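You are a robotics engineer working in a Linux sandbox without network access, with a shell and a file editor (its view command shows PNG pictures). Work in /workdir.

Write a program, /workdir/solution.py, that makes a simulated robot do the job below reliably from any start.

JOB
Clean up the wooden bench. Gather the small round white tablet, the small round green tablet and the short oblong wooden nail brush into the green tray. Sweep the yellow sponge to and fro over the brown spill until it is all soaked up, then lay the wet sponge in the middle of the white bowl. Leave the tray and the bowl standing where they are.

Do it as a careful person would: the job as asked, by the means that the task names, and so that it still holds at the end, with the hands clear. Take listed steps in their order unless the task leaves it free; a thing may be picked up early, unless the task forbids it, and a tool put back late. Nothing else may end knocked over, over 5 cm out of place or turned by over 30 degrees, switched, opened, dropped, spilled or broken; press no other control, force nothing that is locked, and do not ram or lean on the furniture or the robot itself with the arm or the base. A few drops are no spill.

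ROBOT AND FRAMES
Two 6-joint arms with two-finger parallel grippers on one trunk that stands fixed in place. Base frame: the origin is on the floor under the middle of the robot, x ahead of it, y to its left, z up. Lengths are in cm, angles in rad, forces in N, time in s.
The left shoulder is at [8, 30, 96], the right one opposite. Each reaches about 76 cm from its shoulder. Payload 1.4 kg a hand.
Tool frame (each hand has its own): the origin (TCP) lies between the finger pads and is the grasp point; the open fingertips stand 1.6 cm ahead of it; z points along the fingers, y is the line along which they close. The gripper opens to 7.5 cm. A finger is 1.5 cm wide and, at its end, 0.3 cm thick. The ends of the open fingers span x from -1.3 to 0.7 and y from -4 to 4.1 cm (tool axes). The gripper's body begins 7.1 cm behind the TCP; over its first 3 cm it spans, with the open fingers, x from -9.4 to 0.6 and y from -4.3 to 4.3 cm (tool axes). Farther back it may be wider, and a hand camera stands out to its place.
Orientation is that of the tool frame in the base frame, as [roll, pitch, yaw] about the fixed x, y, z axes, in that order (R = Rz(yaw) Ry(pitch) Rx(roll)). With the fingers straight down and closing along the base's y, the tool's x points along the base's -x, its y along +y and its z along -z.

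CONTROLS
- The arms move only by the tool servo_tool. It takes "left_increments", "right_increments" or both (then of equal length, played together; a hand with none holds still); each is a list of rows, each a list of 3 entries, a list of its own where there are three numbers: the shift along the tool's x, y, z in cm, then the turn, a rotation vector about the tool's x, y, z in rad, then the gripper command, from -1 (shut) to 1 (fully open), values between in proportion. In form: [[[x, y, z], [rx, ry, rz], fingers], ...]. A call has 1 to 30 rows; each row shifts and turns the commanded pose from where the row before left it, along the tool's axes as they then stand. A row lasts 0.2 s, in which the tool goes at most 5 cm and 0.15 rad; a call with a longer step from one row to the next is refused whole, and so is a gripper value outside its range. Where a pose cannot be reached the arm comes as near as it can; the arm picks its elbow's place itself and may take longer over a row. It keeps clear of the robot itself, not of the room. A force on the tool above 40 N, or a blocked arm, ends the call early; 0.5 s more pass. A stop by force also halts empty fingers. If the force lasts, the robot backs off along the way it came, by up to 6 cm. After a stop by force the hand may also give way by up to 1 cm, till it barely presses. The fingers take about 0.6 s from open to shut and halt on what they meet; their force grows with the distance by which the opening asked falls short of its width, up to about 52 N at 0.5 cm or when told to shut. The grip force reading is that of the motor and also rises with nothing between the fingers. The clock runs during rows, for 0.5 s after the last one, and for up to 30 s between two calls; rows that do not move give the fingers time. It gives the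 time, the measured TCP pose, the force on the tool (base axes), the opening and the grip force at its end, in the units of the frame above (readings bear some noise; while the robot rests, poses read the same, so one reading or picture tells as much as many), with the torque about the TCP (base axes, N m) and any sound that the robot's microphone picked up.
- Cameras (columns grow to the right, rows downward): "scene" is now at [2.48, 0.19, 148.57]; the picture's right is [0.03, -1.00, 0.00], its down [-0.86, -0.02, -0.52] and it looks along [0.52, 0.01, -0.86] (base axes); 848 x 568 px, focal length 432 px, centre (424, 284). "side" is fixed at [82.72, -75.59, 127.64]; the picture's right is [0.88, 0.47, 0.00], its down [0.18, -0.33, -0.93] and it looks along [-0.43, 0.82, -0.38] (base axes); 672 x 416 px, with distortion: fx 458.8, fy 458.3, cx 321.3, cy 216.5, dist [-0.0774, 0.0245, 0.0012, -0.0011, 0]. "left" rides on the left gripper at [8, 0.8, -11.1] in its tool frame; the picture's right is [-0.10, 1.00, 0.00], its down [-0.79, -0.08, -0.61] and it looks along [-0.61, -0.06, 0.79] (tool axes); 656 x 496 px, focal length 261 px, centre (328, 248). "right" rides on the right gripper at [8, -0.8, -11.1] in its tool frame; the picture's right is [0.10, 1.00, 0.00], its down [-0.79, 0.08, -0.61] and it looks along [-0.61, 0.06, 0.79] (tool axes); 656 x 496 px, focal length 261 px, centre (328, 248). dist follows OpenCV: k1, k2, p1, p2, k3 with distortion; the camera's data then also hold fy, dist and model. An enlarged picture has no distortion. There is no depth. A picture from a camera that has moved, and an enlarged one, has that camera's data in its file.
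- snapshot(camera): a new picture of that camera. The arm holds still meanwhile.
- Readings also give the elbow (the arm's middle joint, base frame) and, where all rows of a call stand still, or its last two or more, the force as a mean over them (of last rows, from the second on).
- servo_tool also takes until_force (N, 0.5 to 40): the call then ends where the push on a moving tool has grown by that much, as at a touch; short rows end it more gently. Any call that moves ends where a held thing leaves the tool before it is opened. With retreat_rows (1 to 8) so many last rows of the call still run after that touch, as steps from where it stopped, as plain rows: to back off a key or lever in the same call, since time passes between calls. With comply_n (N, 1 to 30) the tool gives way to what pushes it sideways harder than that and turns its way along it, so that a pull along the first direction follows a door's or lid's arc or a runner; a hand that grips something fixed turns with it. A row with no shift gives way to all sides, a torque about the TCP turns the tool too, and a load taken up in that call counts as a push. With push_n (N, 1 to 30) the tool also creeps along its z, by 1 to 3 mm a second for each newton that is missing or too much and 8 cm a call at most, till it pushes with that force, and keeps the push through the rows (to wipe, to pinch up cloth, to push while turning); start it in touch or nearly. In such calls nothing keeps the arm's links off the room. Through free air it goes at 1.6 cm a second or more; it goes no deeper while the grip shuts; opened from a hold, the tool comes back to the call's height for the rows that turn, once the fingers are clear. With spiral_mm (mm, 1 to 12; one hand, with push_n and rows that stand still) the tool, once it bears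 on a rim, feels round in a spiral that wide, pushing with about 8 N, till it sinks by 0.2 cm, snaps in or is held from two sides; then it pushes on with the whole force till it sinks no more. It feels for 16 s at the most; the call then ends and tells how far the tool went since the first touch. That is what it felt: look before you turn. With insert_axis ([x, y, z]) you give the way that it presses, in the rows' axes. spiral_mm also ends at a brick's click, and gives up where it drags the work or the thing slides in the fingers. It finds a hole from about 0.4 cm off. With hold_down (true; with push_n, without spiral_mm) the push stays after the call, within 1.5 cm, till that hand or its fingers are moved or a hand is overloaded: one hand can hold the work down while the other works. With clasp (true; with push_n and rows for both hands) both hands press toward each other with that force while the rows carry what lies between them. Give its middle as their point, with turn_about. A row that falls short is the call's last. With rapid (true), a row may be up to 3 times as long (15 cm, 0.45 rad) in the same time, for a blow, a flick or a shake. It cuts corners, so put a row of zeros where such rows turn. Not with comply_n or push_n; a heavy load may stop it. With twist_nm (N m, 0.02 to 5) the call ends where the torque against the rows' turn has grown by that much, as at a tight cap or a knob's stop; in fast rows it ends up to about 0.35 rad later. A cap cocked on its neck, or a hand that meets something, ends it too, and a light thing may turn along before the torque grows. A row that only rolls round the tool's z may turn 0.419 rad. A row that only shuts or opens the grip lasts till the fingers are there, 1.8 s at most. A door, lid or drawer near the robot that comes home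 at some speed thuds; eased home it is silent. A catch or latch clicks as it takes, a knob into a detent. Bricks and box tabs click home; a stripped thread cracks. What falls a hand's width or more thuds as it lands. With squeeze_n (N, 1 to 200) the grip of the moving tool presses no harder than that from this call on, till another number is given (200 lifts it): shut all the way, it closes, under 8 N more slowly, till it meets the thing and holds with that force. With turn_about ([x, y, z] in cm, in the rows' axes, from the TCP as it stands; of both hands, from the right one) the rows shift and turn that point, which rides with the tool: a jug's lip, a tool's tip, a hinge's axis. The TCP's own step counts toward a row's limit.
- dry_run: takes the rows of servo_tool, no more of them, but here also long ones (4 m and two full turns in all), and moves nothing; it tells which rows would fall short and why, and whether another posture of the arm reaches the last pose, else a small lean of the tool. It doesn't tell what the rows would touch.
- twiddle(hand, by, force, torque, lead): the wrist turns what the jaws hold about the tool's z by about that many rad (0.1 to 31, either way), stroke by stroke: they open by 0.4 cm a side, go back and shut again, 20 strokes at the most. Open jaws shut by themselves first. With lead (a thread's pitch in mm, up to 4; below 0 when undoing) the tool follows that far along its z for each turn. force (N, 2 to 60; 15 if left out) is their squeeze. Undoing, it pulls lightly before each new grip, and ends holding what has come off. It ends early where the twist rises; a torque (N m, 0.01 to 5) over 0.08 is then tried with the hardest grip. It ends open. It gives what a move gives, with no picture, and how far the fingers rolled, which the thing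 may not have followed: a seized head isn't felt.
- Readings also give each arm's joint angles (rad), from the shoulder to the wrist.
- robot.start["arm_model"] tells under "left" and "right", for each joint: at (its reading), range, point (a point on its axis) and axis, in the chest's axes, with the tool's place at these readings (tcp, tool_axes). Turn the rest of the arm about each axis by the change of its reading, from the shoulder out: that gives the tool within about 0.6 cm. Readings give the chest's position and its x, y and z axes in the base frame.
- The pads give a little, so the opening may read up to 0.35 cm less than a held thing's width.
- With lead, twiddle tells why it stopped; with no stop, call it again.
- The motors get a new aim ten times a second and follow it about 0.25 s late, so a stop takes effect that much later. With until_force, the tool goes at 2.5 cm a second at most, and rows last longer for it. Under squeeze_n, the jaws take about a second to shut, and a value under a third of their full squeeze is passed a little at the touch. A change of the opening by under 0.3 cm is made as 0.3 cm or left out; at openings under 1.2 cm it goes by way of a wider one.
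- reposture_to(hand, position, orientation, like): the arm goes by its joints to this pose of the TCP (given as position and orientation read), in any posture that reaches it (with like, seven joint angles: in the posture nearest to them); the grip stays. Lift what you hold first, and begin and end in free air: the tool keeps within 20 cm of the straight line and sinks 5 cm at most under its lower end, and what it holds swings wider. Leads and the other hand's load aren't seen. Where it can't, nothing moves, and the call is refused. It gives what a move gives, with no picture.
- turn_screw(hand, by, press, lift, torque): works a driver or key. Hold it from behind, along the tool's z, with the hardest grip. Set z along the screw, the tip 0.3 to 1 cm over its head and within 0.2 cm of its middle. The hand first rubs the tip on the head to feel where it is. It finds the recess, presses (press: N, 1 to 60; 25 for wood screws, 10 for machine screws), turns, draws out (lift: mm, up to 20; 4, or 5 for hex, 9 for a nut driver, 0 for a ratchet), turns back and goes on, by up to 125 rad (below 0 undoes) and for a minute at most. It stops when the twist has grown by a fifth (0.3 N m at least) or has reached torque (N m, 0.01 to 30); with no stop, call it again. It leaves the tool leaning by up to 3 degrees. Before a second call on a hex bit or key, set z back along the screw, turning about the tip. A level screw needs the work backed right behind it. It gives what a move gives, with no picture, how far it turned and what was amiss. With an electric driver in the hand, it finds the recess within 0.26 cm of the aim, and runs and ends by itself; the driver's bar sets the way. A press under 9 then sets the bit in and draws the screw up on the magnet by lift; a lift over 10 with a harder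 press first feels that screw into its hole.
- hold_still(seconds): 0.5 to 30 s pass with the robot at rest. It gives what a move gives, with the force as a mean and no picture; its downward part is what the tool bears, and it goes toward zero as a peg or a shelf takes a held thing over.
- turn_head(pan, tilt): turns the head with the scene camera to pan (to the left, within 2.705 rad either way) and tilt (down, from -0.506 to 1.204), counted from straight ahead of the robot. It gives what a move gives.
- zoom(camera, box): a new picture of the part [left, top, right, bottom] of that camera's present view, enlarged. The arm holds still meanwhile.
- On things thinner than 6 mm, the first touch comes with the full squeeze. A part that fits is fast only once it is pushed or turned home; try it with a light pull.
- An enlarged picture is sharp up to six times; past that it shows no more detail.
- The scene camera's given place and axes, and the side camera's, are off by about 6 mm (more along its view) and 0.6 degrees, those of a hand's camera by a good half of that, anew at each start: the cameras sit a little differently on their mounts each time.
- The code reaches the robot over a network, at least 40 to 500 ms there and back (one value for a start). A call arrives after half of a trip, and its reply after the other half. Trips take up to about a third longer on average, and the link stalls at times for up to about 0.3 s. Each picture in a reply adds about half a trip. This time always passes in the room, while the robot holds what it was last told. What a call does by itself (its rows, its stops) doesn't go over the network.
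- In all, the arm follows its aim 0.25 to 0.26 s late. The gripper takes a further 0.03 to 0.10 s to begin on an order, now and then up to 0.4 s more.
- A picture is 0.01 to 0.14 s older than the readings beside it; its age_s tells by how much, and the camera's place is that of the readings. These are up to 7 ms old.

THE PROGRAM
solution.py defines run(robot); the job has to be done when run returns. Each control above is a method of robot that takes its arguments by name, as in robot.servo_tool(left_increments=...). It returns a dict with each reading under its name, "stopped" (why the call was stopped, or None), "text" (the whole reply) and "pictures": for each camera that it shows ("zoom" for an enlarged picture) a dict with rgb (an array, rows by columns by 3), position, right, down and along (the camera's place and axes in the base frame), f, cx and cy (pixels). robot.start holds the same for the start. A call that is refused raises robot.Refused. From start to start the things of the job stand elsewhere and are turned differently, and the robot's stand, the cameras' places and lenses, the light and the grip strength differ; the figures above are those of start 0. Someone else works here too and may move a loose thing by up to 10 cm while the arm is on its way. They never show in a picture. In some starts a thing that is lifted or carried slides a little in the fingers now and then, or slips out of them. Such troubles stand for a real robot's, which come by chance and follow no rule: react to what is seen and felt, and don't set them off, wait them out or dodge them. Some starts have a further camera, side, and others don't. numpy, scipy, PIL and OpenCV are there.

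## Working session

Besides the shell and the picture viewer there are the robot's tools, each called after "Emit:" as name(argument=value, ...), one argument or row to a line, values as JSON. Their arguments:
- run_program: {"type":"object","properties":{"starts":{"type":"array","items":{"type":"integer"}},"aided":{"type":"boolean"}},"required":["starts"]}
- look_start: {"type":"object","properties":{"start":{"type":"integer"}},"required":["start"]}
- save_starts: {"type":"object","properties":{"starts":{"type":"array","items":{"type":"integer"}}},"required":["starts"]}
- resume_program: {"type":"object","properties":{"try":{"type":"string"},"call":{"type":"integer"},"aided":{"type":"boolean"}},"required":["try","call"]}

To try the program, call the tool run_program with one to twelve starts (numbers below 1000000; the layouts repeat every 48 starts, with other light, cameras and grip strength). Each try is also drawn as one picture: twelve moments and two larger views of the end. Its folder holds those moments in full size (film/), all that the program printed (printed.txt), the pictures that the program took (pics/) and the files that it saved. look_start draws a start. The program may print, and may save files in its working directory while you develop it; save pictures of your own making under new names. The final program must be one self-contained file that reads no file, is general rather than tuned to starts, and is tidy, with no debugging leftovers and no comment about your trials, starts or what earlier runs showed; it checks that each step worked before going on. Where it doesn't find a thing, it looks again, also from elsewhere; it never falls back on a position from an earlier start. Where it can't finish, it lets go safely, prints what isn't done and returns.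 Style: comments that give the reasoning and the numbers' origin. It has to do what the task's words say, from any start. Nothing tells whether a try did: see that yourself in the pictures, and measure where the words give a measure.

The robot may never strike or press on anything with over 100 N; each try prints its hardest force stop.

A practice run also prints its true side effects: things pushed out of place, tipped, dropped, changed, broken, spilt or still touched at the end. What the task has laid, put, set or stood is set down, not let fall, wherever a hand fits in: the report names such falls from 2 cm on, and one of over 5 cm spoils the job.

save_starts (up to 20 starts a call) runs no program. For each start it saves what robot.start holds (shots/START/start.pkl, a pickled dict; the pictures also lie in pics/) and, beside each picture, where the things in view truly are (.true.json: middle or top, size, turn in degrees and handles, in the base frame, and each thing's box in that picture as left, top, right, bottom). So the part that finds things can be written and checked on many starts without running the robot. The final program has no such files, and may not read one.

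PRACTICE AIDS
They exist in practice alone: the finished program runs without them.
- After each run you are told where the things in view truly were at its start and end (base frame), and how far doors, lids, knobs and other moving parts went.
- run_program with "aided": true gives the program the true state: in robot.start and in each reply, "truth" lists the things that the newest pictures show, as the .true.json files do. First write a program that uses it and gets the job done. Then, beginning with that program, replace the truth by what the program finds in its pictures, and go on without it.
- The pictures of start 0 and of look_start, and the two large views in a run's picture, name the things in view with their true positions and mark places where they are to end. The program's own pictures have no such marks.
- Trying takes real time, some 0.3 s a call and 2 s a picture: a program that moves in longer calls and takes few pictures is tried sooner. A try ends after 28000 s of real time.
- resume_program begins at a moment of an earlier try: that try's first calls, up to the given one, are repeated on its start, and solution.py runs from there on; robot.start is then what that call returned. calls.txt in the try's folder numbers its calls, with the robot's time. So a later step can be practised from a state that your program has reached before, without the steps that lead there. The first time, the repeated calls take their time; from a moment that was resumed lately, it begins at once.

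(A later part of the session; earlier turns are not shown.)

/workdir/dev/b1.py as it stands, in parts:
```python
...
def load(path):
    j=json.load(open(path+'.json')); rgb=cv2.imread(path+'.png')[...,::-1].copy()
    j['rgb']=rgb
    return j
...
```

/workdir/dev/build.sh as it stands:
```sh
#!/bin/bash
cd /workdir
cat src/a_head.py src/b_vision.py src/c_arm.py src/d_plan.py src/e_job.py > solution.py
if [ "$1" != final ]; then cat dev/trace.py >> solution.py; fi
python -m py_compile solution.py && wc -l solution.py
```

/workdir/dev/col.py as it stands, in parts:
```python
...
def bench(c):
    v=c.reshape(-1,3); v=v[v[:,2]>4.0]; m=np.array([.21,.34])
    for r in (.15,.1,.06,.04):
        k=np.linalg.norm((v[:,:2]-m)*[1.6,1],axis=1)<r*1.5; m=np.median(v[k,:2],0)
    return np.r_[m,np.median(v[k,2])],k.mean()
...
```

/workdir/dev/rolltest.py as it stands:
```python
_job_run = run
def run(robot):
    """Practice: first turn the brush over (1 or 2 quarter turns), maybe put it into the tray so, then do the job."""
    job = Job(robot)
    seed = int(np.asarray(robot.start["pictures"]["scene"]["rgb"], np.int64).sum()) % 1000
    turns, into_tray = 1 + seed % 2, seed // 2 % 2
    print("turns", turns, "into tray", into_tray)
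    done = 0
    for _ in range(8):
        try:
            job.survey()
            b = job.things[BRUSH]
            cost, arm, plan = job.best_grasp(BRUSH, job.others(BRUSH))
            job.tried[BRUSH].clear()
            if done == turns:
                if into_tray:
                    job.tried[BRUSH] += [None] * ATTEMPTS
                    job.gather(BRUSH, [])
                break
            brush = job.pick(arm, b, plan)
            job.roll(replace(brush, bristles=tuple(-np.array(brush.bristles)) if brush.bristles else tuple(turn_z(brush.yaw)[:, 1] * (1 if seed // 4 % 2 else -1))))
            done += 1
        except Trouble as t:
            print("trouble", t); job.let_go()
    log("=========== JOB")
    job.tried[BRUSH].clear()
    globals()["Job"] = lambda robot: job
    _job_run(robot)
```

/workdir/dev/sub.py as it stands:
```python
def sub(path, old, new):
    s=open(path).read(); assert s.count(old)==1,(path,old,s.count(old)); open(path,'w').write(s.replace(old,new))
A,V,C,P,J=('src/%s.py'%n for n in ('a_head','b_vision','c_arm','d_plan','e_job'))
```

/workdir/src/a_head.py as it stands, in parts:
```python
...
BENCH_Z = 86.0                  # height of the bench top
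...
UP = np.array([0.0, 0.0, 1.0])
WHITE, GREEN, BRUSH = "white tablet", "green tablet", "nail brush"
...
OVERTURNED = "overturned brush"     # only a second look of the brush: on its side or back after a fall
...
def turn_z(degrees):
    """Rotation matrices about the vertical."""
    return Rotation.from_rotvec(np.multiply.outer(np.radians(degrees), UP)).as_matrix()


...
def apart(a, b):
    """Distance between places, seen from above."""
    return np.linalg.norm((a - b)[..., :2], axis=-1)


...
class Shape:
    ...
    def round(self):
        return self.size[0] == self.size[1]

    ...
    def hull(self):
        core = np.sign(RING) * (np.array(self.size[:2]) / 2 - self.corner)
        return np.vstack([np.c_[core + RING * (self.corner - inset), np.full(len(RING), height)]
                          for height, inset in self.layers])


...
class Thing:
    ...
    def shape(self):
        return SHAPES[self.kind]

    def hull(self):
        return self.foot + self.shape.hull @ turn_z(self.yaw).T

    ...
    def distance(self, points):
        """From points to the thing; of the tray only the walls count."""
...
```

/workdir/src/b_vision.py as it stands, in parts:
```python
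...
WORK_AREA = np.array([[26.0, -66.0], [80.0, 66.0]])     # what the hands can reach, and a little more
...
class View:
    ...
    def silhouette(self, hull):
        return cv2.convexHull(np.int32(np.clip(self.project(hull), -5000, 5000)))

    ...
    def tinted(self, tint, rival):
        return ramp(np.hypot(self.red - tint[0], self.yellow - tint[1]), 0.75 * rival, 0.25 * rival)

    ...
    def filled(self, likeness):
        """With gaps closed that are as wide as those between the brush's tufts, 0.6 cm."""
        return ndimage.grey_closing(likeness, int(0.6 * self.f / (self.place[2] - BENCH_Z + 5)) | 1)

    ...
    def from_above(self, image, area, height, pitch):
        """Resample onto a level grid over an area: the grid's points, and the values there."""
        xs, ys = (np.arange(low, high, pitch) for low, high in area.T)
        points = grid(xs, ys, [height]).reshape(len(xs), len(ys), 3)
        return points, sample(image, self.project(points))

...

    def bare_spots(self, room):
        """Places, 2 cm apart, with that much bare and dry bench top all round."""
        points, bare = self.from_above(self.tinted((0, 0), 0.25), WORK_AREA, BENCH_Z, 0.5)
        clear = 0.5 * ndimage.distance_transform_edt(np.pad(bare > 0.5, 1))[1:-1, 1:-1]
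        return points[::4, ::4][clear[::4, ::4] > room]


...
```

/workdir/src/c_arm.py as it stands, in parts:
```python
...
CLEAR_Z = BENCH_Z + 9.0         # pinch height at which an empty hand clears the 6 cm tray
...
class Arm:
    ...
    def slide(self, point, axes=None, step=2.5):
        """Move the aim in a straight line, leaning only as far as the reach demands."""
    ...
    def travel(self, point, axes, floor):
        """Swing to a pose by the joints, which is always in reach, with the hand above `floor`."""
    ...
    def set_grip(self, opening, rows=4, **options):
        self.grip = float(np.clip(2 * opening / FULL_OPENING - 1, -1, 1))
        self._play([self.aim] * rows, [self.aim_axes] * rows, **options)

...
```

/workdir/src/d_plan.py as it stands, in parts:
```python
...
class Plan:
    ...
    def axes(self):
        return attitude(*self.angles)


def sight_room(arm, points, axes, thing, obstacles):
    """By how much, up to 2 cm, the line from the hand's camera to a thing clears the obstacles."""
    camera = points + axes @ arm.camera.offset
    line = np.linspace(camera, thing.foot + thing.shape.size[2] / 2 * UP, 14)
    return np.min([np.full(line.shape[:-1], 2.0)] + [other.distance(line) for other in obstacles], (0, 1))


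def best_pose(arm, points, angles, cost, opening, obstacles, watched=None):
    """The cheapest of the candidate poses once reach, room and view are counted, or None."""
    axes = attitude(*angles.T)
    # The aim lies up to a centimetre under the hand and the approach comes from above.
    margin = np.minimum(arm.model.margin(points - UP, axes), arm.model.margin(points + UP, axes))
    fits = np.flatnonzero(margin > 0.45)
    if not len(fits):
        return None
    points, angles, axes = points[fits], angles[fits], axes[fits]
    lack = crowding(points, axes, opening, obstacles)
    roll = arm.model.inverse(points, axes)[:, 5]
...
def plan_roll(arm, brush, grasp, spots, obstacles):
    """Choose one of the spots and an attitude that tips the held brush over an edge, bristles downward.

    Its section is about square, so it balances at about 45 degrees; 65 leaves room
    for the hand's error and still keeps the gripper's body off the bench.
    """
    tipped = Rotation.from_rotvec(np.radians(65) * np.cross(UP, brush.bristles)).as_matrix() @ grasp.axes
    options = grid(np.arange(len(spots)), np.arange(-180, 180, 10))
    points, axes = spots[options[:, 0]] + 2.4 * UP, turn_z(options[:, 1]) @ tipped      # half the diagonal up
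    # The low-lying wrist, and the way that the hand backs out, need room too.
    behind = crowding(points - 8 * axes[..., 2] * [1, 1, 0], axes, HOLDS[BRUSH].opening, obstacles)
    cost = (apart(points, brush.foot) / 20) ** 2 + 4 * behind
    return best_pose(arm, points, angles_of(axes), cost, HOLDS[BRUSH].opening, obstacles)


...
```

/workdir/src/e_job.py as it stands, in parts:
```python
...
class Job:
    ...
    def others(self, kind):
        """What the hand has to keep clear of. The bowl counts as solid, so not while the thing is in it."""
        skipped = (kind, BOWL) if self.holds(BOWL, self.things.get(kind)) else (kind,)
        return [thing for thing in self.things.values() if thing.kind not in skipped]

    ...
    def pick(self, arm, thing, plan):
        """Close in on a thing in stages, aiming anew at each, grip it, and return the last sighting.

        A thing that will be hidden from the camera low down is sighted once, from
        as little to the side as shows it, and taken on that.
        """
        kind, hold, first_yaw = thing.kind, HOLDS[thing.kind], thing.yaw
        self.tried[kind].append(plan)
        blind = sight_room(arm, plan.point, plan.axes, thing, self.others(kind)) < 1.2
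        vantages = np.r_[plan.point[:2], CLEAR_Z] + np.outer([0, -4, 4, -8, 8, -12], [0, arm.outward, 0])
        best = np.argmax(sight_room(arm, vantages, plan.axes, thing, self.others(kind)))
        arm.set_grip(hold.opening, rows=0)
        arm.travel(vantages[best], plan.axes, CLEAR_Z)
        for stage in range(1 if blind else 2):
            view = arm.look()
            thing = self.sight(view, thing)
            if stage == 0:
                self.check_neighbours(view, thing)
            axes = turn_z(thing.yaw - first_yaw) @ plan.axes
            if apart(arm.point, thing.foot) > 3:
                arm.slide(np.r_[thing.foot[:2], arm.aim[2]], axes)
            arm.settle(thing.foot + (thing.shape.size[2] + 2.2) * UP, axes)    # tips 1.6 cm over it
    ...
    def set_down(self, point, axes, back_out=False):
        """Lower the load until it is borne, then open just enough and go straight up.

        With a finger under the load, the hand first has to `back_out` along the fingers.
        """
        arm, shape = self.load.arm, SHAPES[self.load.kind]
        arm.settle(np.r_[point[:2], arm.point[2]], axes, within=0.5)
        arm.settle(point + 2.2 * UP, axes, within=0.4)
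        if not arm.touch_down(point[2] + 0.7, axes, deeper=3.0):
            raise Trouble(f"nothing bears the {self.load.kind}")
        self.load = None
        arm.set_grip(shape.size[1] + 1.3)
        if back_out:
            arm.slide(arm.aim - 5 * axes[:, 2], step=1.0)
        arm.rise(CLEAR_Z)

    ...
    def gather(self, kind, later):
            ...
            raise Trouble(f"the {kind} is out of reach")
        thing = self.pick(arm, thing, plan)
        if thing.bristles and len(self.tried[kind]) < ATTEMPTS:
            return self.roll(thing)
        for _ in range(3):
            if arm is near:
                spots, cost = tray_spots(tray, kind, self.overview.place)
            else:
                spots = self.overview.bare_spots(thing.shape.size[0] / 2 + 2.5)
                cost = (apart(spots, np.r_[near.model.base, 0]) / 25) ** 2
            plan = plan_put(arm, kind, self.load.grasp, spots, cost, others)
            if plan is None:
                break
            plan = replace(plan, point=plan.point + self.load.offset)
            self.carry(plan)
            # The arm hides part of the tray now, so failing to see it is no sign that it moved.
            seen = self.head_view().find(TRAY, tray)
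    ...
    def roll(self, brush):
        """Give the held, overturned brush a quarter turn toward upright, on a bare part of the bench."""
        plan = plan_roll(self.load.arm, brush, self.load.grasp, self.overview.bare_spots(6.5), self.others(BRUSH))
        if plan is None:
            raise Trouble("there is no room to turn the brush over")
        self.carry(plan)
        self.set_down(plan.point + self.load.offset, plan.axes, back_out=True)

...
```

View /workdir/dev/a.png

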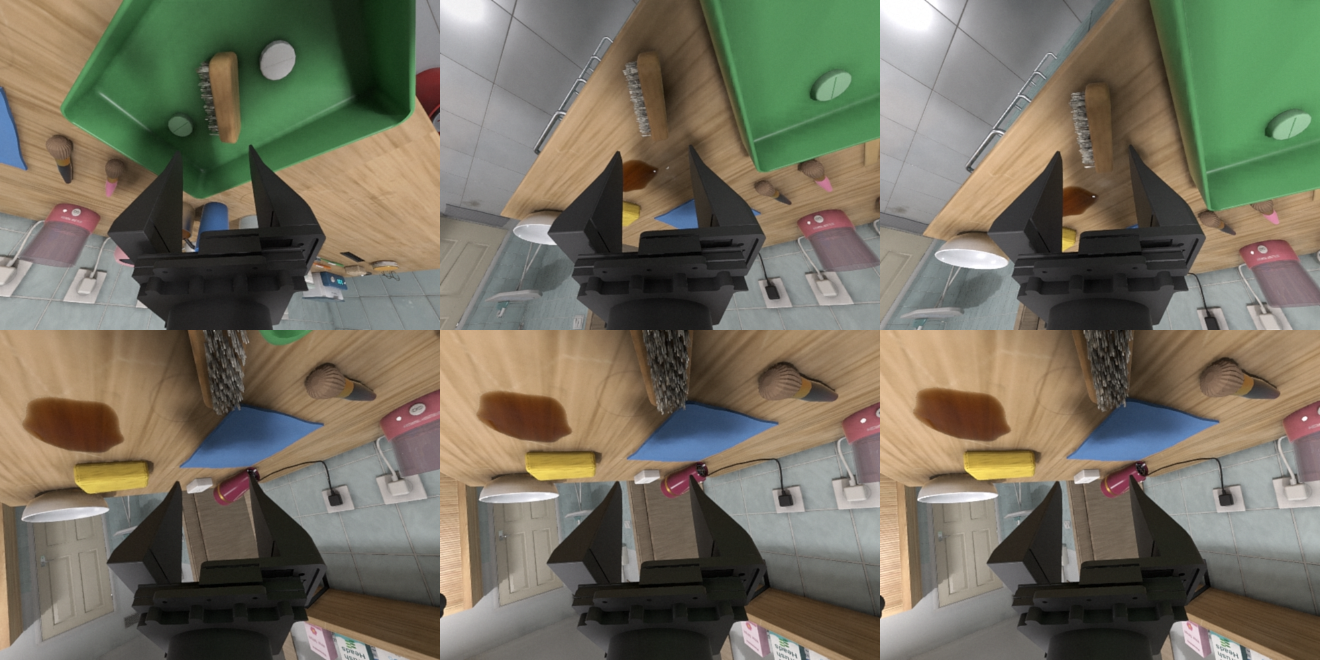

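```bash
cd /workdir && cp -r src /tmp/src_015 && python - <<'EOF'
import sys; sys.path.insert(0,'dev')
from sub import *
sub(V,'''    def bare_spots(self, room):
        """Places, 2 cm apart, with that much bare and dry bench top all round."""
        points, bare = self.from_above(self.tinted((0, 0), 0.25), WORK_AREA, BENCH_Z, 0.5)
        clear = 0.5 * ndimage.distance_transform_edt(np.pad(bare > 0.5, 1))[1:-1, 1:-1]
''','''    def bare_spots(self, room, lifted):
        """Places, 2 cm apart, with that much bare and dry bench top all round, now that a thing is lifted."""
        bare = cv2.fillConvexPoly(np.float32(self.tinted((0, 0), 0.25)), self.silhouette(lifted.hull()), 1)
        points, bare = self.from_above(self.filled(bare), WORK_AREA, BENCH_Z, 0.5)
        clear = 0.5 * ndimage.distance_transform_edt(np.pad(bare > 0.5, 1))[1:-1, 1:-1]
''')
sub(P,'''    """By how much, up to 2 cm, the line from the hand's camera to a thing clears the obstacles."""
    camera = points + axes @ arm.camera.offset
    line = np.linspace(camera, thing.foot + thing.shape.size[2] / 2 * UP, 14)
    return np.min([np.full(line.shape[:-1], 2.0)] + [other.distance(line) for other in obstacles], (0, 1))
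''','''    """By how much, up to 2 cm, the line from the hand's camera to a thing clears the obstacles."""
    camera = points + axes @ arm.camera.offset
    line = np.linspace(camera, thing.foot + thing.shape.size[2] / 2 * UP, 14)
    return np.min([np.full(line.shape[:-1], 2.0)] + [other.distance(line) for other in obstacles], (0, 1))


def vantage(arm, plan, thing, obstacles):
    """The nearest place over a planned grasp from which the hand's camera sees the whole thing."""
    back = -turn_z(plan.angles[0])[:, 0]
    places = np.array([np.r_[plan.point[:2], CLEAR_Z] + behind * back + [0, aside * arm.outward, 0]
                       for aside in (0, -4, 4, -8, 8, -12) for behind in (0, 4)])
    # A leaning hand looks past what lies under it: the picture ends 43 degrees above its middle.
    top_edge = plan.axes @ arm.camera.turn.T @ [0, np.cos(np.radians(43)), np.sin(np.radians(43))]
    in_picture = (thing.hull() @ top_edge).min() - (places + plan.axes @ arm.camera.offset) @ top_edge
    return places[np.argmax(np.minimum(sight_room(arm, places, plan.axes, thing, obstacles), in_picture + 1))]
''')
sub(P,'''    Its section is about square, so it balances at about 45 degrees; 65 leaves room
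    for the hand's error and still keeps the gripper's body off the bench.
    """
    tipped = Rotation.from_rotvec(np.radians(65) *''','''    Its weight is in the wooden back, so it balances at about 60 degrees; at 68 the
    gripper's body is still a centimetre off the bench.
    """
    tipped = Rotation.from_rotvec(np.radians(68) *''')
sub(P,'''    cost = (apart(points, brush.foot) / 20) ** 2 + 4 * behind
''','''    cost = (apart(points, np.r_[arm.model.base, 0]) / 25) ** 2 + 4 * behind     # near is easy to take from
''')
sub(J,'''        vantages = np.r_[plan.point[:2], CLEAR_Z] + np.outer([0, -4, 4, -8, 8, -12], [0, arm.outward, 0])
        best = np.argmax(sight_room(arm, vantages, plan.axes, thing, self.others(kind)))
        arm.set_grip(hold.opening, rows=0)
        arm.travel(vantages[best], plan.axes, CLEAR_Z)
''','''        arm.set_grip(hold.opening, rows=0)
        arm.travel(vantage(arm, plan, thing, self.others(kind)), plan.axes, CLEAR_Z)
''')
sub(J,'''        With a finger under the load, the hand first has to `back_out` along the fingers.
''','''        With a finger under the load, the hand first has to `back_out`. Doing so level
        and barely open, the upper fingertip draws the load's top over toward it.
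''')
sub(J,'''        arm.set_grip(shape.size[1] + 1.3)
        if back_out:
            arm.slide(arm.aim - 5 * axes[:, 2], step=1.0)
''','''        arm.set_grip(arm.opening + 0.8 if back_out else shape.size[1] + 1.3)
        if back_out:
            arm.slide(arm.aim - 6 * axes[:, 2] * [1, 1, 0], step=0.8)
''')
sub(J,'''self.overview.bare_spots(thing.shape.size[0] / 2 + 2.5)''','''self.overview.bare_spots(thing.shape.size[0] / 2 + 2.5, self.things[kind])''')
sub(J,'''        plan = plan_roll(self.load.arm, brush, self.load.grasp, self.overview.bare_spots(6.5), self.others(BRUSH))
''','''        spots = self.overview.bare_spots(6.5, replace(self.things[BRUSH], kind=OVERTURNED))
        plan = plan_roll(self.load.arm, brush, self.load.grasp, spots, self.others(BRUSH))
''')
EOF
dev/build.sh; for r in 111 103 101; do echo == $r; grep -n -B12 "not where it was\|not in the fingers" runs/015_start$r/log.txt | cut -c1-170| grep -v "bowl\[\|white\[\|green\[\|spong\[\|spill\|rise"; done; grep -h -A1 "^roll" runs/015*/log.txt | cut -c1-120
```

```text
1299 solution.py
== 111
14-pick left nail [44.36  4.6  86.  ] yaw 136 m 0.76 plan[44.36  4.6  87.9 ] [315.62   5.     0.  ] cost 0.03
15-    set_grip 6.00 -> None at [18.05 51.85 96.78] lag [ 0.05 -0.15 -0.22] ang [60.  0. -0.] w 7.50 t 9
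17-    travel [44.36  4.6  95.  ] axes[-44.   5.   0.] 95.00 -> None at [44.23  4.7  95.26] lag [-0.13  0.1   0.26] ang [-44.   9.   1.] w 6.00 t 17
18-  find nail brush hand -> nail [44.13  4.19 86.3 ] yaw 134 m 0.77
22-    settle [44.13  4.19 91.9 ] axes[-46.   5.   0.] -> None at [44.29  4.17 92.13] lag [0.07 0.16 0.68] ang [-46.   6.   0.] w 6.00 t 21
23-  find nail brush hand -> nail [47.1  -1.71 85.84] yaw 132 m 0.85
24:PRINT trouble the nail brush is not where it was
== 103
174-survey -> None 
175-   tray[45.31 38.58 86.  ] yaw 126 m 0.86
179-   nail [53.    7.24 86.  ] yaw 39 m 0.79
182-    set_grip 6.00 -> None at [18.08 52.01 96.95] lag [ 0.08  0.01 -0.05] ang [60.  0.  0.] w 4.84 t 265
184-    travel [53.    7.24 95.  ] axes[-141.  -10.    0.] 95.00 -> None at [53.11  7.29 94.78] lag [ 0.11  0.05 -0.22] ang [-140.  -11.    4.] w 5.94 t 274
185-  find nail brush hand -> nail [61.94 10.45 86.73] yaw 35 m 0.63
186:PRINT Starting over, as the nail brush is not where it was.
== 101
182-    set_grip 6.00 -> None at [ 18.05 -51.9   96.97] lag [ 0.05  0.1  -0.03] ang [-60.  -1.  -0.] w 4.94 t 223
184-    travel [ 46.46 -23.51  95.  ] axes[31. -0.  0.] 95.00 -> None at [ 46.46 -23.62  95.48] lag [-0.01 -0.12  0.48] ang [30.  2. -0.] w 6.04 t 229
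185-  find nail brush hand -> nail [ 46.1  -22.96  87.42] yaw 33 m 0.65 BRISTLES [-0.54  0.84  0.  ]
187-    settle [ 46.1  -22.96  93.02] axes[33. -0.  0.] -> None at [ 46.   -23.01  93.17] lag [-0.1  -0.11  0.15] ang [32. -0.  0.] w 6.04 t 230
188-  find nail brush hand -> nail [ 45.85 -22.91  87.85] yaw 33 m 0.62 BRISTLES [-0.55  0.83  0.  ]
189-    settle [ 45.85 -22.91  93.45] axes[33. -0.  0.] -> None at [ 46.   -22.89  93.21] lag [ 0.09 -0.03 -0.24] ang [33. -0.  0.] w 6.04 t 232
190-    settle [ 45.85 -22.91  89.75] axes[33. -0.  0.] -> None at [ 45.7  -22.9   89.43] lag [-0.11 -0.01 -0.32] ang [33. -1.  0.] w 6.04 t 234
191-    set_grip 0 -> None at [ 45.86 -22.93  89.72] lag [ 0.06 -0.03 -0.03] ang [33. -0.  0.] w 1.96 t 238
192:PRINT Starting over, as the nail brush is not in the fingers.
roll nail [48.72  3.73 86.34] yaw 170 m 0.84 BRISTLES [ 0.18  0.98 -0.  ]
carry plan[ 46.  -24.   88.4] [ 73.21   5.95 -65.71] cost 13.15
--
roll nail [ 43.95 -26.28  85.54] yaw 64 m 0.57 BRISTLES [-0.9   0.44  0.  ]
carry plan[ 46.  -34.   88.4] [ 43.97   0.3  -65.26] cost 16.10
--
roll nail [47.18  3.38 86.11] yaw 21 m 0.82 BRISTLES [-0.37  0.93  0.  ]
carry plan[52.   2.  88.4] [ 94.7    6.3  -65.38] cost 10.55
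--
roll nail [52.33  1.4  85.76] yaw 167 m 0.73 BRISTLES [-0.23 -0.97  0.  ]
carry plan[56.   4.  88.4] [-55.19  10.18  67.36] cost 9.71
--
roll nail [57.75  7.82 85.41] yaw 146 m 0.79 BRISTLES [-0.55 -0.83  0.  ]
carry plan[62.  12.  88.4] [-48.97  11.48  67.55] cost 9.81
--
roll nail [49.37  3.82 86.33] yaw 154 m 0.84 BRISTLES [ 0.43  0.9  -0.  ]
carry plan[ 46.  -20.   88.4] [ 67.65   6.16 -65.81] cost 12.54
--
roll nail [47.3  -1.68 86.09] yaw 131 m 0.78 BRISTLES [-0.75 -0.66  0.  ]
carry plan[52.   4.  88.4] [-53.72   7.31  66.06] cost 10.08
--
roll nail [55.    8.68 86.04] yaw 38 m 0.61 BRISTLES [ 0.62 -0.79 -0.  ]
carry plan[46.   6.  88.4] [ 72.59  -6.75 -66.36] cost 24.53
--
roll nail [47.66  5.7  86.23] yaw 85 m 0.69 BRISTLES [ 1.   -0.08 -0.  ]
carry plan[42.   6.  88.4] [ 61.96   2.96 -62.9 ] cost 10.78
```

```bash
cd /workdir && cat dev/rolltest.py >> solution.py && tail -5 solution.py
```

```text
            print("trouble", t); job.let_go()
    log("=========== JOB")
    job.tried[BRUSH].clear()
    globals()["Job"] = lambda robot: job
    _job_run(robot)
```

Emit:
run_program(
  starts=[102,104,106,107,108],
  aided=true,
)

```text
start 102: the program ran to its end; ended at 478 s after 256 calls; force stops 0; side effects: none; picture: runs/016_start102/film.png
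truly, at the start (base frame, cm): descaling tablet middle [41.9, -5.0, 86.6], turned 117.0 degrees; peg tray top [51.0, 22.2, 86.4], turned 165.0 degrees; toilet tablet middle [61.9, -1.9, 86.6], turned 147.0 degrees; nail brush middle [47.1, 3.2, 87.7], turned 20.0 degrees; cleaning sponge middle [57.0, -20.0, 87.7]; manicure bowl top [49.4, -35.7, 86.4], turned 156.0 degrees; manicure bowl middle [49.4, -35.7, 88.3], turned 156.0 degrees; peg tray middle [51.0, 22.2, 89.0], turned 165.0 degrees; right bench top drawer middle [58.8, -18.0, 73.6], slid to 0.0 (shut 0.0, open 34.3); right bench second drawer middle [58.7, -18.0, 59.3], slid to 0.0 (shut 0.0, open 34.3); bench cupboard right door middle [41.9, 27.1, 45.8], turned to 0.0 degrees (shut 0.0, open 100.0)
truly, at the end (base frame, cm): descaling tablet middle [43.7, 23.3, 87.0], turned 147.0 degrees; peg tray top [51.1, 22.6, 86.4], turned 165.0 degrees; toilet tablet middle [57.7, 22.4, 87.0], turned 162.0 degrees; nail brush middle [51.6, 22.4, 88.1], turned 104.0 degrees; cleaning sponge middle [49.4, -35.7, 88.8]; manicure bowl top [49.4, -35.7, 86.4], turned 156.0 degrees; manicure bowl middle [49.4, -35.7, 88.3], turned 156.0 degrees
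truly, parts that move: right bench top drawer slides from 0 (shut) to 343 (open) mm: 0 at the start, 0 to 0 on the way, 0 at the end; right bench second drawer slides from 0 (shut) to 343 (open) mm: 0 at the start, 0 to 0 on the way, 0 at the end; bench cupboard right door turns from 0 (shut) to 100 (open) degrees: 0 at the start, 0 to 0 on the way, 0 at the end; battery tester switch turns from -7 (shut) to 7 (open) degrees: -7 at the start, -7 to -7 on the way, -7 at the end; wax warmer dial turns from 0 (shut) to 180 (open) degrees: 0 at the start, 0 to 0 on the way, 0 at the end; brush washer button button slides from 0 (shut) to 3 (open) mm: -0 at the start, -0 to -0 on the way, -0 at the end; hair dryer slide switch slides from 0 (shut) to 24 (open) mm: 0 at the start, 0 to 0 on the way, 0 at the end
turns 1 into tray 1
trouble the nail brush is not in the fingers
trouble the nail brush is not where it was
trouble the nail brush is not in the fingers
trouble the nail brush is not in the fingers

start 104: the program ran to its end; ended at 480 s after 276 calls; force stops 0; side effects: none; picture: runs/016_start104/film.png
truly, at the start (base frame, cm): descaling tablet middle [42.0, 11.2, 86.6], turned 87.0 degrees; peg tray top [45.7, 32.0, 86.4], turned 136.0 degrees; toilet tablet middle [57.7, 2.0, 86.6], turned -109.0 degrees; nail brush middle [45.0, 2.4, 87.7], turned 100.0 degrees; cleaning sponge middle [52.0, -20.0, 87.7]; manicure bowl top [50.7, -33.7, 86.4], turned 0.0 degrees; peg tray middle [45.7, 32.0, 89.0], turned 136.0 degrees; manicure bowl middle [50.7, -33.7, 88.3], turned 0.0 degrees; wax spatula middle [70.0, 23.5, 86.1], turned -94.0 degrees; rinsing beaker middle [71.0, 38.0, 91.0], turned -90.0 degrees; blush brush middle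 [73.9, 15.6, 87.4], turned -85.0 degrees; wax pot middle [79.2, 34.4, 89.8], turned -110.0 degrees; measuring jug middle [69.6, 52.3, 92.0], turned -80.0 degrees; right bench top drawer middle [53.8, -18.0, 73.6], slid to 0.0 (shut 0.0, open 34.3); powder brush middle [74.0, 7.4, 87.4], turned -85.0 degrees; battery middle [75.0, 56.9, 88.5], turned -90.0 degrees
truly, at the end (base frame, cm): descaling tablet middle [39.8, 37.0, 87.0], turned 71.0 degrees; peg tray top [45.7, 32.0, 86.4], turned 136.0 degrees; toilet tablet middle [49.8, 25.5, 87.0], turned -91.0 degrees; nail brush middle [45.3, 32.0, 88.1], turned -178.0 degrees; cleaning sponge middle [50.8, -33.8, 88.7]; manicure bowl top [50.7, -33.7, 86.4], turned 0.0 degrees; peg tray middle [45.7, 32.0, 89.0], turned 136.0 degrees; manicure bowl middle [50.7, -33.7, 88.3], turned 0.0 degrees
truly, parts that move: right bench top drawer slides from 0 (shut) to 343 (open) mm: 0 at the start, 0 to 0 on the way, 0 at the end; right bench second drawer slides from 0 (shut) to 343 (open) mm: 0 at the start, 0 to 0 on the way, 0 at the end; bench cupboard right door turns from 0 (shut) to 100 (open) degrees: 0 at the start, 0 to 0 on the way, 0 at the end; brush washer button button slides from 0 (shut) to 3 (open) mm: -0 at the start, -0 to -0 on the way, -0 at the end; wax warmer dial turns from 0 (shut) to 180 (open) degrees: 0 at the start, 0 to 0 on the way, 0 at the end; hair dryer slide switch slides from 0 (shut) to 24 (open) mm: 0 at the start, 0 to 0 on the way, 0 at the end
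turns 2 into tray 1
trouble the left arm stopped short (stopped in row 5 (left hand): the held thing left the tool; the commanded pose is now the measured one)
Starting over, as the left arm stopped short (stopped in row 3 (left hand): the held thing left the tool; the commanded pose is now the measured one).

start 106: the program ran to its end; ended at 473 s after 304 calls; force stops 0; side effects: none; picture: runs/016_start106/film.png
truly, at the start (base frame, cm): descaling tablet middle [42.9, -0.7, 86.6], turned -121.0 degrees; peg tray top [51.0, 36.7, 86.4], turned -109.0 degrees; toilet tablet middle [58.6, 4.9, 86.6], turned -170.0 degrees; nail brush middle [40.6, 9.1, 87.7], turned 86.0 degrees; cleaning sponge middle [57.0, -20.0, 87.7]; manicure bowl top [50.3, -34.0, 86.4], turned 15.0 degrees; manicure bowl middle [50.3, -34.0, 88.3], turned 15.0 degrees; peg tray middle [51.0, 36.7, 89.0], turned -109.0 degrees; right bench top drawer middle [58.8, -18.0, 73.6], slid to 0.0 (shut 0.0, open 34.3); right bench second drawer middle [58.7, -18.0, 59.3], slid to 0.0 (shut 0.0, open 34.3); bench cupboard right door middle [41.9, 27.1, 45.8], turned to 0.0 degrees (shut 0.0, open 100.0); wax spatula middle [75.0, 23.5, 86.1], turned -94.0 degrees
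truly, at the end (base frame, cm): descaling tablet middle [49.4, 30.8, 87.0], turned -79.0 degrees; peg tray top [51.1, 37.6, 86.4], turned -107.0 degrees; toilet tablet middle [53.3, 42.2, 87.0], turned -127.0 degrees; nail brush middle [47.7, 38.0, 88.1], turned -43.0 degrees; cleaning sponge middle [50.7, -34.0, 89.2]; manicure bowl top [50.3, -34.0, 86.4], turned 15.0 degrees; peg tray middle [51.1, 37.6, 89.0], turned -107.0 degrees; manicure bowl middle [50.3, -34.0, 88.3], turned 15.0 degrees
truly, parts that move: right bench top drawer slides from 0 (shut) to 343 (open) mm: 0 at the start, 0 to 0 on the way, 0 at the end; right bench second drawer slides from 0 (shut) to 343 (open) mm: 0 at the start, 0 to 0 on the way, 0 at the end; bench cupboard right door turns from 0 (shut) to 100 (open) degrees: 0 at the start, 0 to 0 on the way, 0 at the end; brush washer button button slides from 0 (shut) to 3 (open) mm: -0 at the start, -0 to -0 on the way, -0 at the end; hair dryer slide switch slides from 0 (shut) to 24 (open) mm: 0 at the start, 0 to 0 on the way, 0 at the end
turns 2 into tray 0

start 107: the program ran to its end; ended at 304 s after 199 calls; force stops 0; side effects: none; picture: runs/016_start107/film.png
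truly, at the start (base frame, cm): descaling tablet middle [43.7, -4.4, 86.6], turned -99.0 degrees; peg tray top [53.6, 28.6, 86.4], turned -93.0 degrees; toilet tablet middle [60.9, 0.4, 86.6], turned 72.0 degrees; nail brush middle [45.0, 8.2, 87.7], turned 82.0 degrees; cleaning sponge middle [57.0, -20.0, 87.7]; manicure bowl top [53.6, -33.2, 86.4], turned 96.0 degrees; manicure bowl middle [53.6, -33.2, 88.3], turned 96.0 degrees; peg tray middle [53.6, 28.6, 89.0], turned -93.0 degrees; right bench top drawer middle [58.8, -18.0, 73.6], slid to 0.0 (shut 0.0, open 34.3); right bench second drawer middle [58.7, -18.0, 59.3], slid to 0.0 (shut 0.0, open 34.3); curd soap bar middle [79.5, -32.0, 87.3], turned -86.0 degrees; face cloth middle [78.3, -9.2, 86.3], its own corners [[67.6, 0.5, 86.5], [68.4, -19.2, 86.3], [88.3, -18.5, 86.3], [87.5, 1.2, 86.4]], 100% lying open; bench cupboard right door middle [41.9, 27.1, 45.8], turned to 0.0 degrees (shut 0.0, open 100.0); wax spatula middle [75.0, 23.5, 86.1], turned -94.0 degrees
truly, at the end (base frame, cm): descaling tablet middle [52.7, 22.9, 87.0], turned -69.0 degrees; peg tray top [53.6, 28.6, 86.4], turned -93.0 degrees; toilet tablet middle [53.3, 34.3, 87.0], turned 165.0 degrees; nail brush middle [52.8, 28.9, 88.1], turned 177.0 degrees; cleaning sponge middle [53.5, -33.4, 88.8]; manicure bowl top [53.6, -33.2, 86.4], turned 96.0 degrees; manicure bowl middle [53.6, -33.2, 88.3], turned 96.0 degrees; peg tray middle [53.6, 28.6, 89.0], turned -93.0 degrees
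truly, parts that move: right bench top drawer slides from 0 (shut) to 343 (open) mm: 0 at the start, 0 to 0 on the way, 0 at the end; right bench second drawer slides from 0 (shut) to 343 (open) mm: 0 at the start, 0 to 0 on the way, 0 at the end; bench cupboard right door turns from 0 (shut) to 100 (open) degrees: 0 at the start, 0 to 0 on the way, 0 at the end; battery tester switch turns from -7 (shut) to 7 (open) degrees: -7 at the start, -7 to -7 on the way, -7 at the end; bench cupboard left door turns from 0 (shut) to 100 (open) degrees: 0 at the start, 0 to 0 on the way, 0 at the end; wax warmer dial turns from 0 (shut) to 180 (open) degrees: 0 at the start, 0 to 0 on the way, 0 at the end
turns 1 into tray 1

start 108: the program ran to its end; ended at 942 s after 501 calls; force stops 0; side effects: nail brush tipped; nail brush on the floor; nail brush was dropped, not set down; picture: runs/016_start108/film.png
truly, at the start (base frame, cm): descaling tablet middle [37.1, 2.8, 86.6], turned 88.0 degrees; peg tray top [46.1, 32.6, 86.4], turned 162.0 degrees; toilet tablet middle [59.4, 13.1, 86.6], turned -120.0 degrees; nail brush middle [50.9, 5.6, 87.7], turned 71.0 degrees; cleaning sponge middle [52.0, -20.0, 87.7]; manicure bowl top [44.1, -34.0, 86.4], turned 167.0 degrees; peg tray middle [46.1, 32.6, 89.0], turned 162.0 degrees; manicure bowl middle [44.1, -34.0, 88.3], turned 167.0 degrees; wax spatula middle [70.0, 23.5, 86.1], turned -94.0 degrees; rinsing beaker middle [71.0, 38.0, 91.0], turned -90.0 degrees; blush brush middle [73.9, 15.6, 87.4], turned -85.0 degrees; wax pot middle [79.2, 34.4, 89.8], turned -110.0 degrees; measuring jug middle [69.6, 52.3, 92.0], turned -80.0 degrees; right bench top drawer middle [53.8, -18.0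, 73.6], slid to 0.0 (shut 0.0, open 34.3); powder brush middle [74.0, 7.4, 87.4], turned -85.0 degrees; battery middle [75.0, 56.9, 88.5], turned -90.0 degrees
truly, at the end (base frame, cm): descaling tablet middle [40.3, 34.0, 87.0], turned 128.0 degrees; peg tray top [46.1, 32.8, 86.4], turned 161.0 degrees; toilet tablet middle [51.8, 30.4, 87.0], turned -106.0 degrees; nail brush middle [-9.8, 35.0, 1.7], turned -16.0 degrees; cleaning sponge middle [44.1, -33.9, 88.8]; manicure bowl top [44.1, -34.0, 86.4], turned 167.0 degrees; manicure bowl middle [44.1, -34.0, 88.3], turned 167.0 degrees; peg tray middle [46.1, 32.8, 89.0], turned 161.0 degrees
truly, parts that move: right bench top drawer slides from 0 (shut) to 343 (open) mm: 0 at the start, 0 to 0 on the way, 0 at the end; right bench second drawer slides from 0 (shut) to 343 (open) mm: 0 at the start, 0 to 0 on the way, 0 at the end; brush washer button button slides from 0 (shut) to 3 (open) mm: -0 at the start, -0 to -0 on the way, -0 at the end; bench cupboard right door turns from 0 (shut) to 100 (open) degrees: 0 at the start, 0 to 0 on the way, 0 at the end; wax warmer dial turns from 0 (shut) to 180 (open) degrees: 0 at the start, 0 to 0 on the way, 0 at the end
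turns 2 into tray 1
trouble the nail brush is not where it was
trouble the nail brush is not where it was
trouble the nail brush is not where it was
trouble the nail brush is not where it was
trouble the nail brush is not where it was
trouble the nail brush is not where it was
Starting over, as the nail brush is out of reach.
Starting over, as the nail brush is out of reach.
Starting over, as the nail brush is out of reach.
Starting over, as the nail brush is out of reach.
Starting over, as the nail brush is out of reach.
Starting over, as the nail brush is out of reach.
Not done: the nail brush is not in the tray, or is overturned.
```

```bash
cd /workdir && sed -n 1,75p runs/016_start108/log.txt | cut -c1-175 | grep -v "^   \(bowl\|white\|green\|spong\|spill\)\|find \(white\|green\|sponge\)"; echo; grep -n "^   nail" runs/016_start108/log.txt | cut -c1-120; grep -n TEXT runs/016_start108/log.txt | cut -c1-200
```

```text
PRINT turns 2 into tray 1
    rise 95.03 -> None at [49.91 29.94 95.33] lag [ 0.06  0.04 -0.5 ] ang [-1.  6.  0.] w 7.49 t 2
    travel [18. 52. 97.] axes[60. -0.  0.] 95.00 -> None at [17.92 52.08 96.82] lag [-0.08  0.08 -0.18] ang [60. -0.  0.] w 7.49 t 6
    rise 95.02 -> None at [ 30.47 -30.04  95.35] lag [-0.1  -0.01 -0.47] ang [-0. -1.  0.] w 7.49 t 7
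    travel [ 18. -52.  97.] axes[-60.  -0.   0.] 95.00 -> None at [ 18.03 -51.85  96.97] lag [ 0.03  0.15 -0.03] ang [-60.   0.  -0.] w 7.49 t 10
survey -> None 
   tray[46.87 32.16 86.  ] yaw 162 m 0.82
   nail [51.69  4.98 86.  ] yaw 71 m 0.81
pick left nail [51.69  4.98 86.  ] yaw 71 m 0.81 plan[51.69  4.98 87.9 ] [71.17 -7.5  -5.  ] cost 0.86
    set_grip 6.00 -> None at [17.92 52.08 96.82] lag [-0.08  0.08 -0.18] ang [60. -0.  0.] w 7.49 t 10
    rise 95.03 -> None at [17.92 52.08 96.82] lag [-0.08  0.08 -0.18] ang [60. -0.  0.] w 7.49 t 10
    travel [51.69  4.98 95.  ] axes[71. -8. -5.] 95.00 -> None at [51.82  5.26 95.74] lag [0.13 0.27 0.37] ang [ 70.  -7. -10.] w 6.01 t 19
  find nail brush hand -> nail [50.72  5.23 86.43] yaw 72 m 0.70
    settle [50.72  5.23 92.03] axes[72. -8. -5.] -> None at [50.42  5.28 90.9 ] lag [-0.18  0.09 -1.  ] ang [72. -7. -4.] w 6.01 t 26
  find nail brush hand -> nail [50.88  5.32 86.28] yaw 71 m 0.81
    settle [50.88  5.32 91.88] axes[71. -7. -5.] -> None at [50.87  5.21 91.91] lag [-0.1  -0.06  0.03] ang [71. -7. -5.] w 6.01 t 28
    settle [50.88  5.32 88.18] axes[71. -7. -5.] -> None at [50.79  5.34 88.02] lag [-0.22 -0.02 -0.88] ang [71. -7. -4.] w 6.01 t 32
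    set_grip 0 -> None at [50.86  5.33 87.63] lag [-0.15 -0.03 -0.55] ang [71. -7. -4.] w 3.56 t 36
roll nail [50.88  5.32 86.28] yaw 71 m 0.81 BRISTLES [ 0.94 -0.33 -0.  ]
carry plan[42.  16.  88.4] [-82.32  -2.49  63.86] cost 19.44
    rise 96.40 -> None at [50.96  5.26 96.35] lag [-0.05 -0.1  -0.85] ang [70. -8. -9.] w 3.56 t 38
    rise 95.15 -> None at [50.96  5.26 96.35] lag [-0.05 -0.1  -0.85] ang [70. -8. -9.] w 3.56 t 38
    travel [42.  16.  96.9] axes[-82.  -2.  64.] 94.50 -> None at [42.08 15.89 97.85] lag [ 0.07 -0.11 -0.5 ] ang [-83.  -3.  63.] w 3.56 t 43
set_down [41.43 16.23 88.4 ] axes[-82.  -2.  64.]
    settle [41.43 16.23 97.85] axes[-82.  -2.  64.] -> None at [41.44 16.21 97.36] lag [ 0.04 -0.08 -0.49] ang [-83.  -3.  63.] w 3.56 t 45
    settle [41.43 16.23 90.6 ] axes[-82.  -2.  64.] -> None at [41.48 16.14 90.7 ] lag [ 0.06 -0.13  0.1 ] ang [-83.  -2.  64.] w 3.56 t 46
    touch_down 89.10 axes[-82.  -2.  64.] -> True at [41.69 16.14 88.35] lag [ 0.27 -0.14  0.25] ang [-82.  -2.  65.] w 3.56 t 52
    set_grip 4.36 -> None at [41.81 16.1  88.68] lag [ 0.4  -0.18  0.58] ang [-82.  -1.  66.] w 4.36 t 54
    rise 95.00 -> None at [36.02 15.72 95.38] lag [-0.08  0.28 -0.42] ang [-82.  -3.  64.] w 4.36 t 58
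    rise 98.85 -> None at [36.11 15.59 99.14] lag [ 0.02  0.15 -0.51] ang [-82.  -3.  64.] w 4.36 t 59
    travel [18. 52. 97.] axes[60. -0.  0.] 95.00 -> None at [17.99 51.8  96.93] lag [-0.01 -0.2  -0.07] ang [59.  0.  0.] w 4.36 t 65
survey -> None 
   tray[46.87 32.16 86.  ] yaw 162 m 0.82
   nail [40.12 15.4  86.  ] yaw 90 m 0.85
pick left nail [40.12 15.4  86.  ] yaw 90 m 0.85 plan[40.12 15.4  87.9 ] [270.14   0.     0.  ] cost 0.11
    set_grip 6.00 -> None at [17.99 51.8  96.93] lag [-0.01 -0.2  -0.07] ang [59.  0.  0.] w 4.36 t 65
    rise 95.04 -> None at [17.99 51.8  96.93] lag [-0.01 -0.2  -0.07] ang [59.  0.  0.] w 4.36 t 65
    travel [40.12 15.4  95.  ] axes[-90.  -0.   0.] 95.00 -> None at [40.07 15.36 95.13] lag [-0.05 -0.04  0.13] ang [-89.   0.   0.] w 5.97 t 72
  find nail brush hand -> nail [40.39 15.28 85.47] yaw 90 m 0.58 BRISTLES [ 1. -0. -0.]
    settle [40.39 15.28 91.07] axes[-90.  -0.   0.] -> None at [40.39 15.32 91.25] lag [-0.15  0.   -0.24] ang [-90.  -0.  -0.] w 5.97 t 78
  find nail brush hand -> nail [40.42 15.25 85.31] yaw 89 m 0.57 BRISTLES [ 1.   -0.01 -0.  ]
    settle [40.42 15.25 90.91] axes[-91.  -0.   0.] -> None at [40.52 15.22 91.22] lag [ 0.03 -0.03  0.31] ang [-90.   0.   0.] w 5.97 t 80
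    settle [40.42 15.25 87.21] axes[-91.  -0.   0.] -> None at [40.42 15.28 87.08] lag [ 0.18 -0.07  0.4 ] ang [-90.   0.   0.] w 5.97 t 84
    set_grip 0 -> None at [40.21 15.28 87.12] lag [-0.03 -0.06 -0.09] ang [-91.  -0.  -0.] w 3.37 t 88
roll nail [40.42 15.25 85.31] yaw 89 m 0.57 BRISTLES [-1.    0.01  0.  ]
carry plan[42.  16.  88.4] [-80.55   0.24  67.91] cost 21.56
    rise 96.40 -> None at [40.34 15.39 96.53] lag [ 0.1   0.04 -0.67] ang [-91.  -0.  -1.] w 3.37 t 90
    rise 94.55 -> None at [40.34 15.39 96.53] lag [ 0.1   0.04 -0.67] ang [-91.  -0.  -1.] w 3.37 t 90
    travel [42.  16.  96.9] axes[-81.   0.  68.] 94.50 -> None at [42.11 15.83 98.09] lag [ 0.1  -0.16 -0.39] ang [-81.  -0.  67.] w 3.37 t 93
set_down [42.21 15.9  88.4 ] axes[-81.   0.  68.]
    settle [42.21 15.9  98.09] axes[-81.   0.  68.] -> None at [42.19 15.72 98.15] lag [ 0.03 -0.26  0.06] ang [-81.   0.  67.] w 3.37 t 94
    settle [42.21 15.9  90.6 ] axes[-81.   0.  68.] -> None at [42.14 15.76 90.64] lag [-0.05 -0.27  0.04] ang [-81.   1.  67.] w 3.37 t 96
    touch_down 89.10 axes[-81.   0.  68.] -> True at [42.38 15.81 88.25] lag [ 0.18 -0.22  0.19] ang [-81.   1.  69.] w 3.37 t 101
    set_grip 4.17 -> None at [42.46 15.81 88.61] lag [ 0.26 -0.21  0.55] ang [-80.   1.  69.] w 4.16 t 103
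    rise 95.00 -> None at [36.62 14.98 95.38] lag [-0.09 -0.14 -0.42] ang [-81.  -1.  67.] w 4.16 t 107
    rise 98.97 -> None at [36.55 15.2  99.34] lag [-0.16  0.08 -0.43] ang [-81.  -0.  68.] w 4.16 t 109
    travel [18. 52. 97.] axes[60. -0.  0.] 95.00 -> None at [17.94 51.85 97.07] lag [-0.06 -0.15  0.07] ang [59.  0.  0.] w 4.16 t 114
survey -> None 
   tray[46.87 32.15 86.  ] yaw 162 m 0.83

11:   nail [51.69  4.98 86.  ] yaw 71 m 0.81
45:   nail [40.12 15.4  86.  ] yaw 90 m 0.85
79:   nail [38.91 15.37 86.  ] yaw 86 m 0.86 BRISTLES [ 1.   -0.07 -0.  ]
104:   nail [38.89 15.36 86.  ] yaw 86 m 0.86 BRISTLES [ 1.   -0.08 -0.  ]
129:   nail [38.9  15.37 86.  ] yaw 85 m 0.86 BRISTLES [ 1.   -0.08 -0.  ]
154:   nail [38.89 15.37 86.  ] yaw 86 m 0.86 BRISTLES [ 1.   -0.07 -0.  ]
179:   nail [38.9  15.35 86.  ] yaw 86 m 0.86 BRISTLES [ 1.   -0.07 -0.  ]
204:   nail [38.88 15.38 86.  ] yaw 85 m 0.86 BRISTLES [ 1.   -0.09 -0.  ]
230:   nail [38.9  15.36 86.  ] yaw 86 m 0.86 BRISTLES [ 1.   -0.08 -0.  ]
262:   nail [38.9  15.37 86.  ] yaw 85 m 0.86 BRISTLES [ 1.   -0.08 -0.  ]
293:   nail [38.9  15.35 86.  ] yaw 85 m 0.87 BRISTLES [ 1.   -0.08 -0.  ]
321:   nail [43.43 16.07 86.  ] yaw 133 m 0.82 BRISTLES [-0.73 -0.68  0.  ]
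375:   nail [74.22 15.16 86.  ] yaw -10 m 0.50
410:   nail [77.63 15.9  86.  ] yaw -10 m 0.60
454:   nail [81.85 33.89 86.  ] yaw 89 m 0.50
489:   nail [74.22 15.08 86.  ] yaw -10 m 0.50
530:   nail [ 79.63 -21.19  86.  ] yaw -11 m 0.60
565:   nail [74.22 15.26 86.  ] yaw -8 m 0.53
647:   nail [ 79.62 -21.3   86.  ] yaw -11 m 0.64
706:   nail [74.26 15.29 86.  ] yaw -9 m 0.52
343:TEXT heard: thud, thud
```

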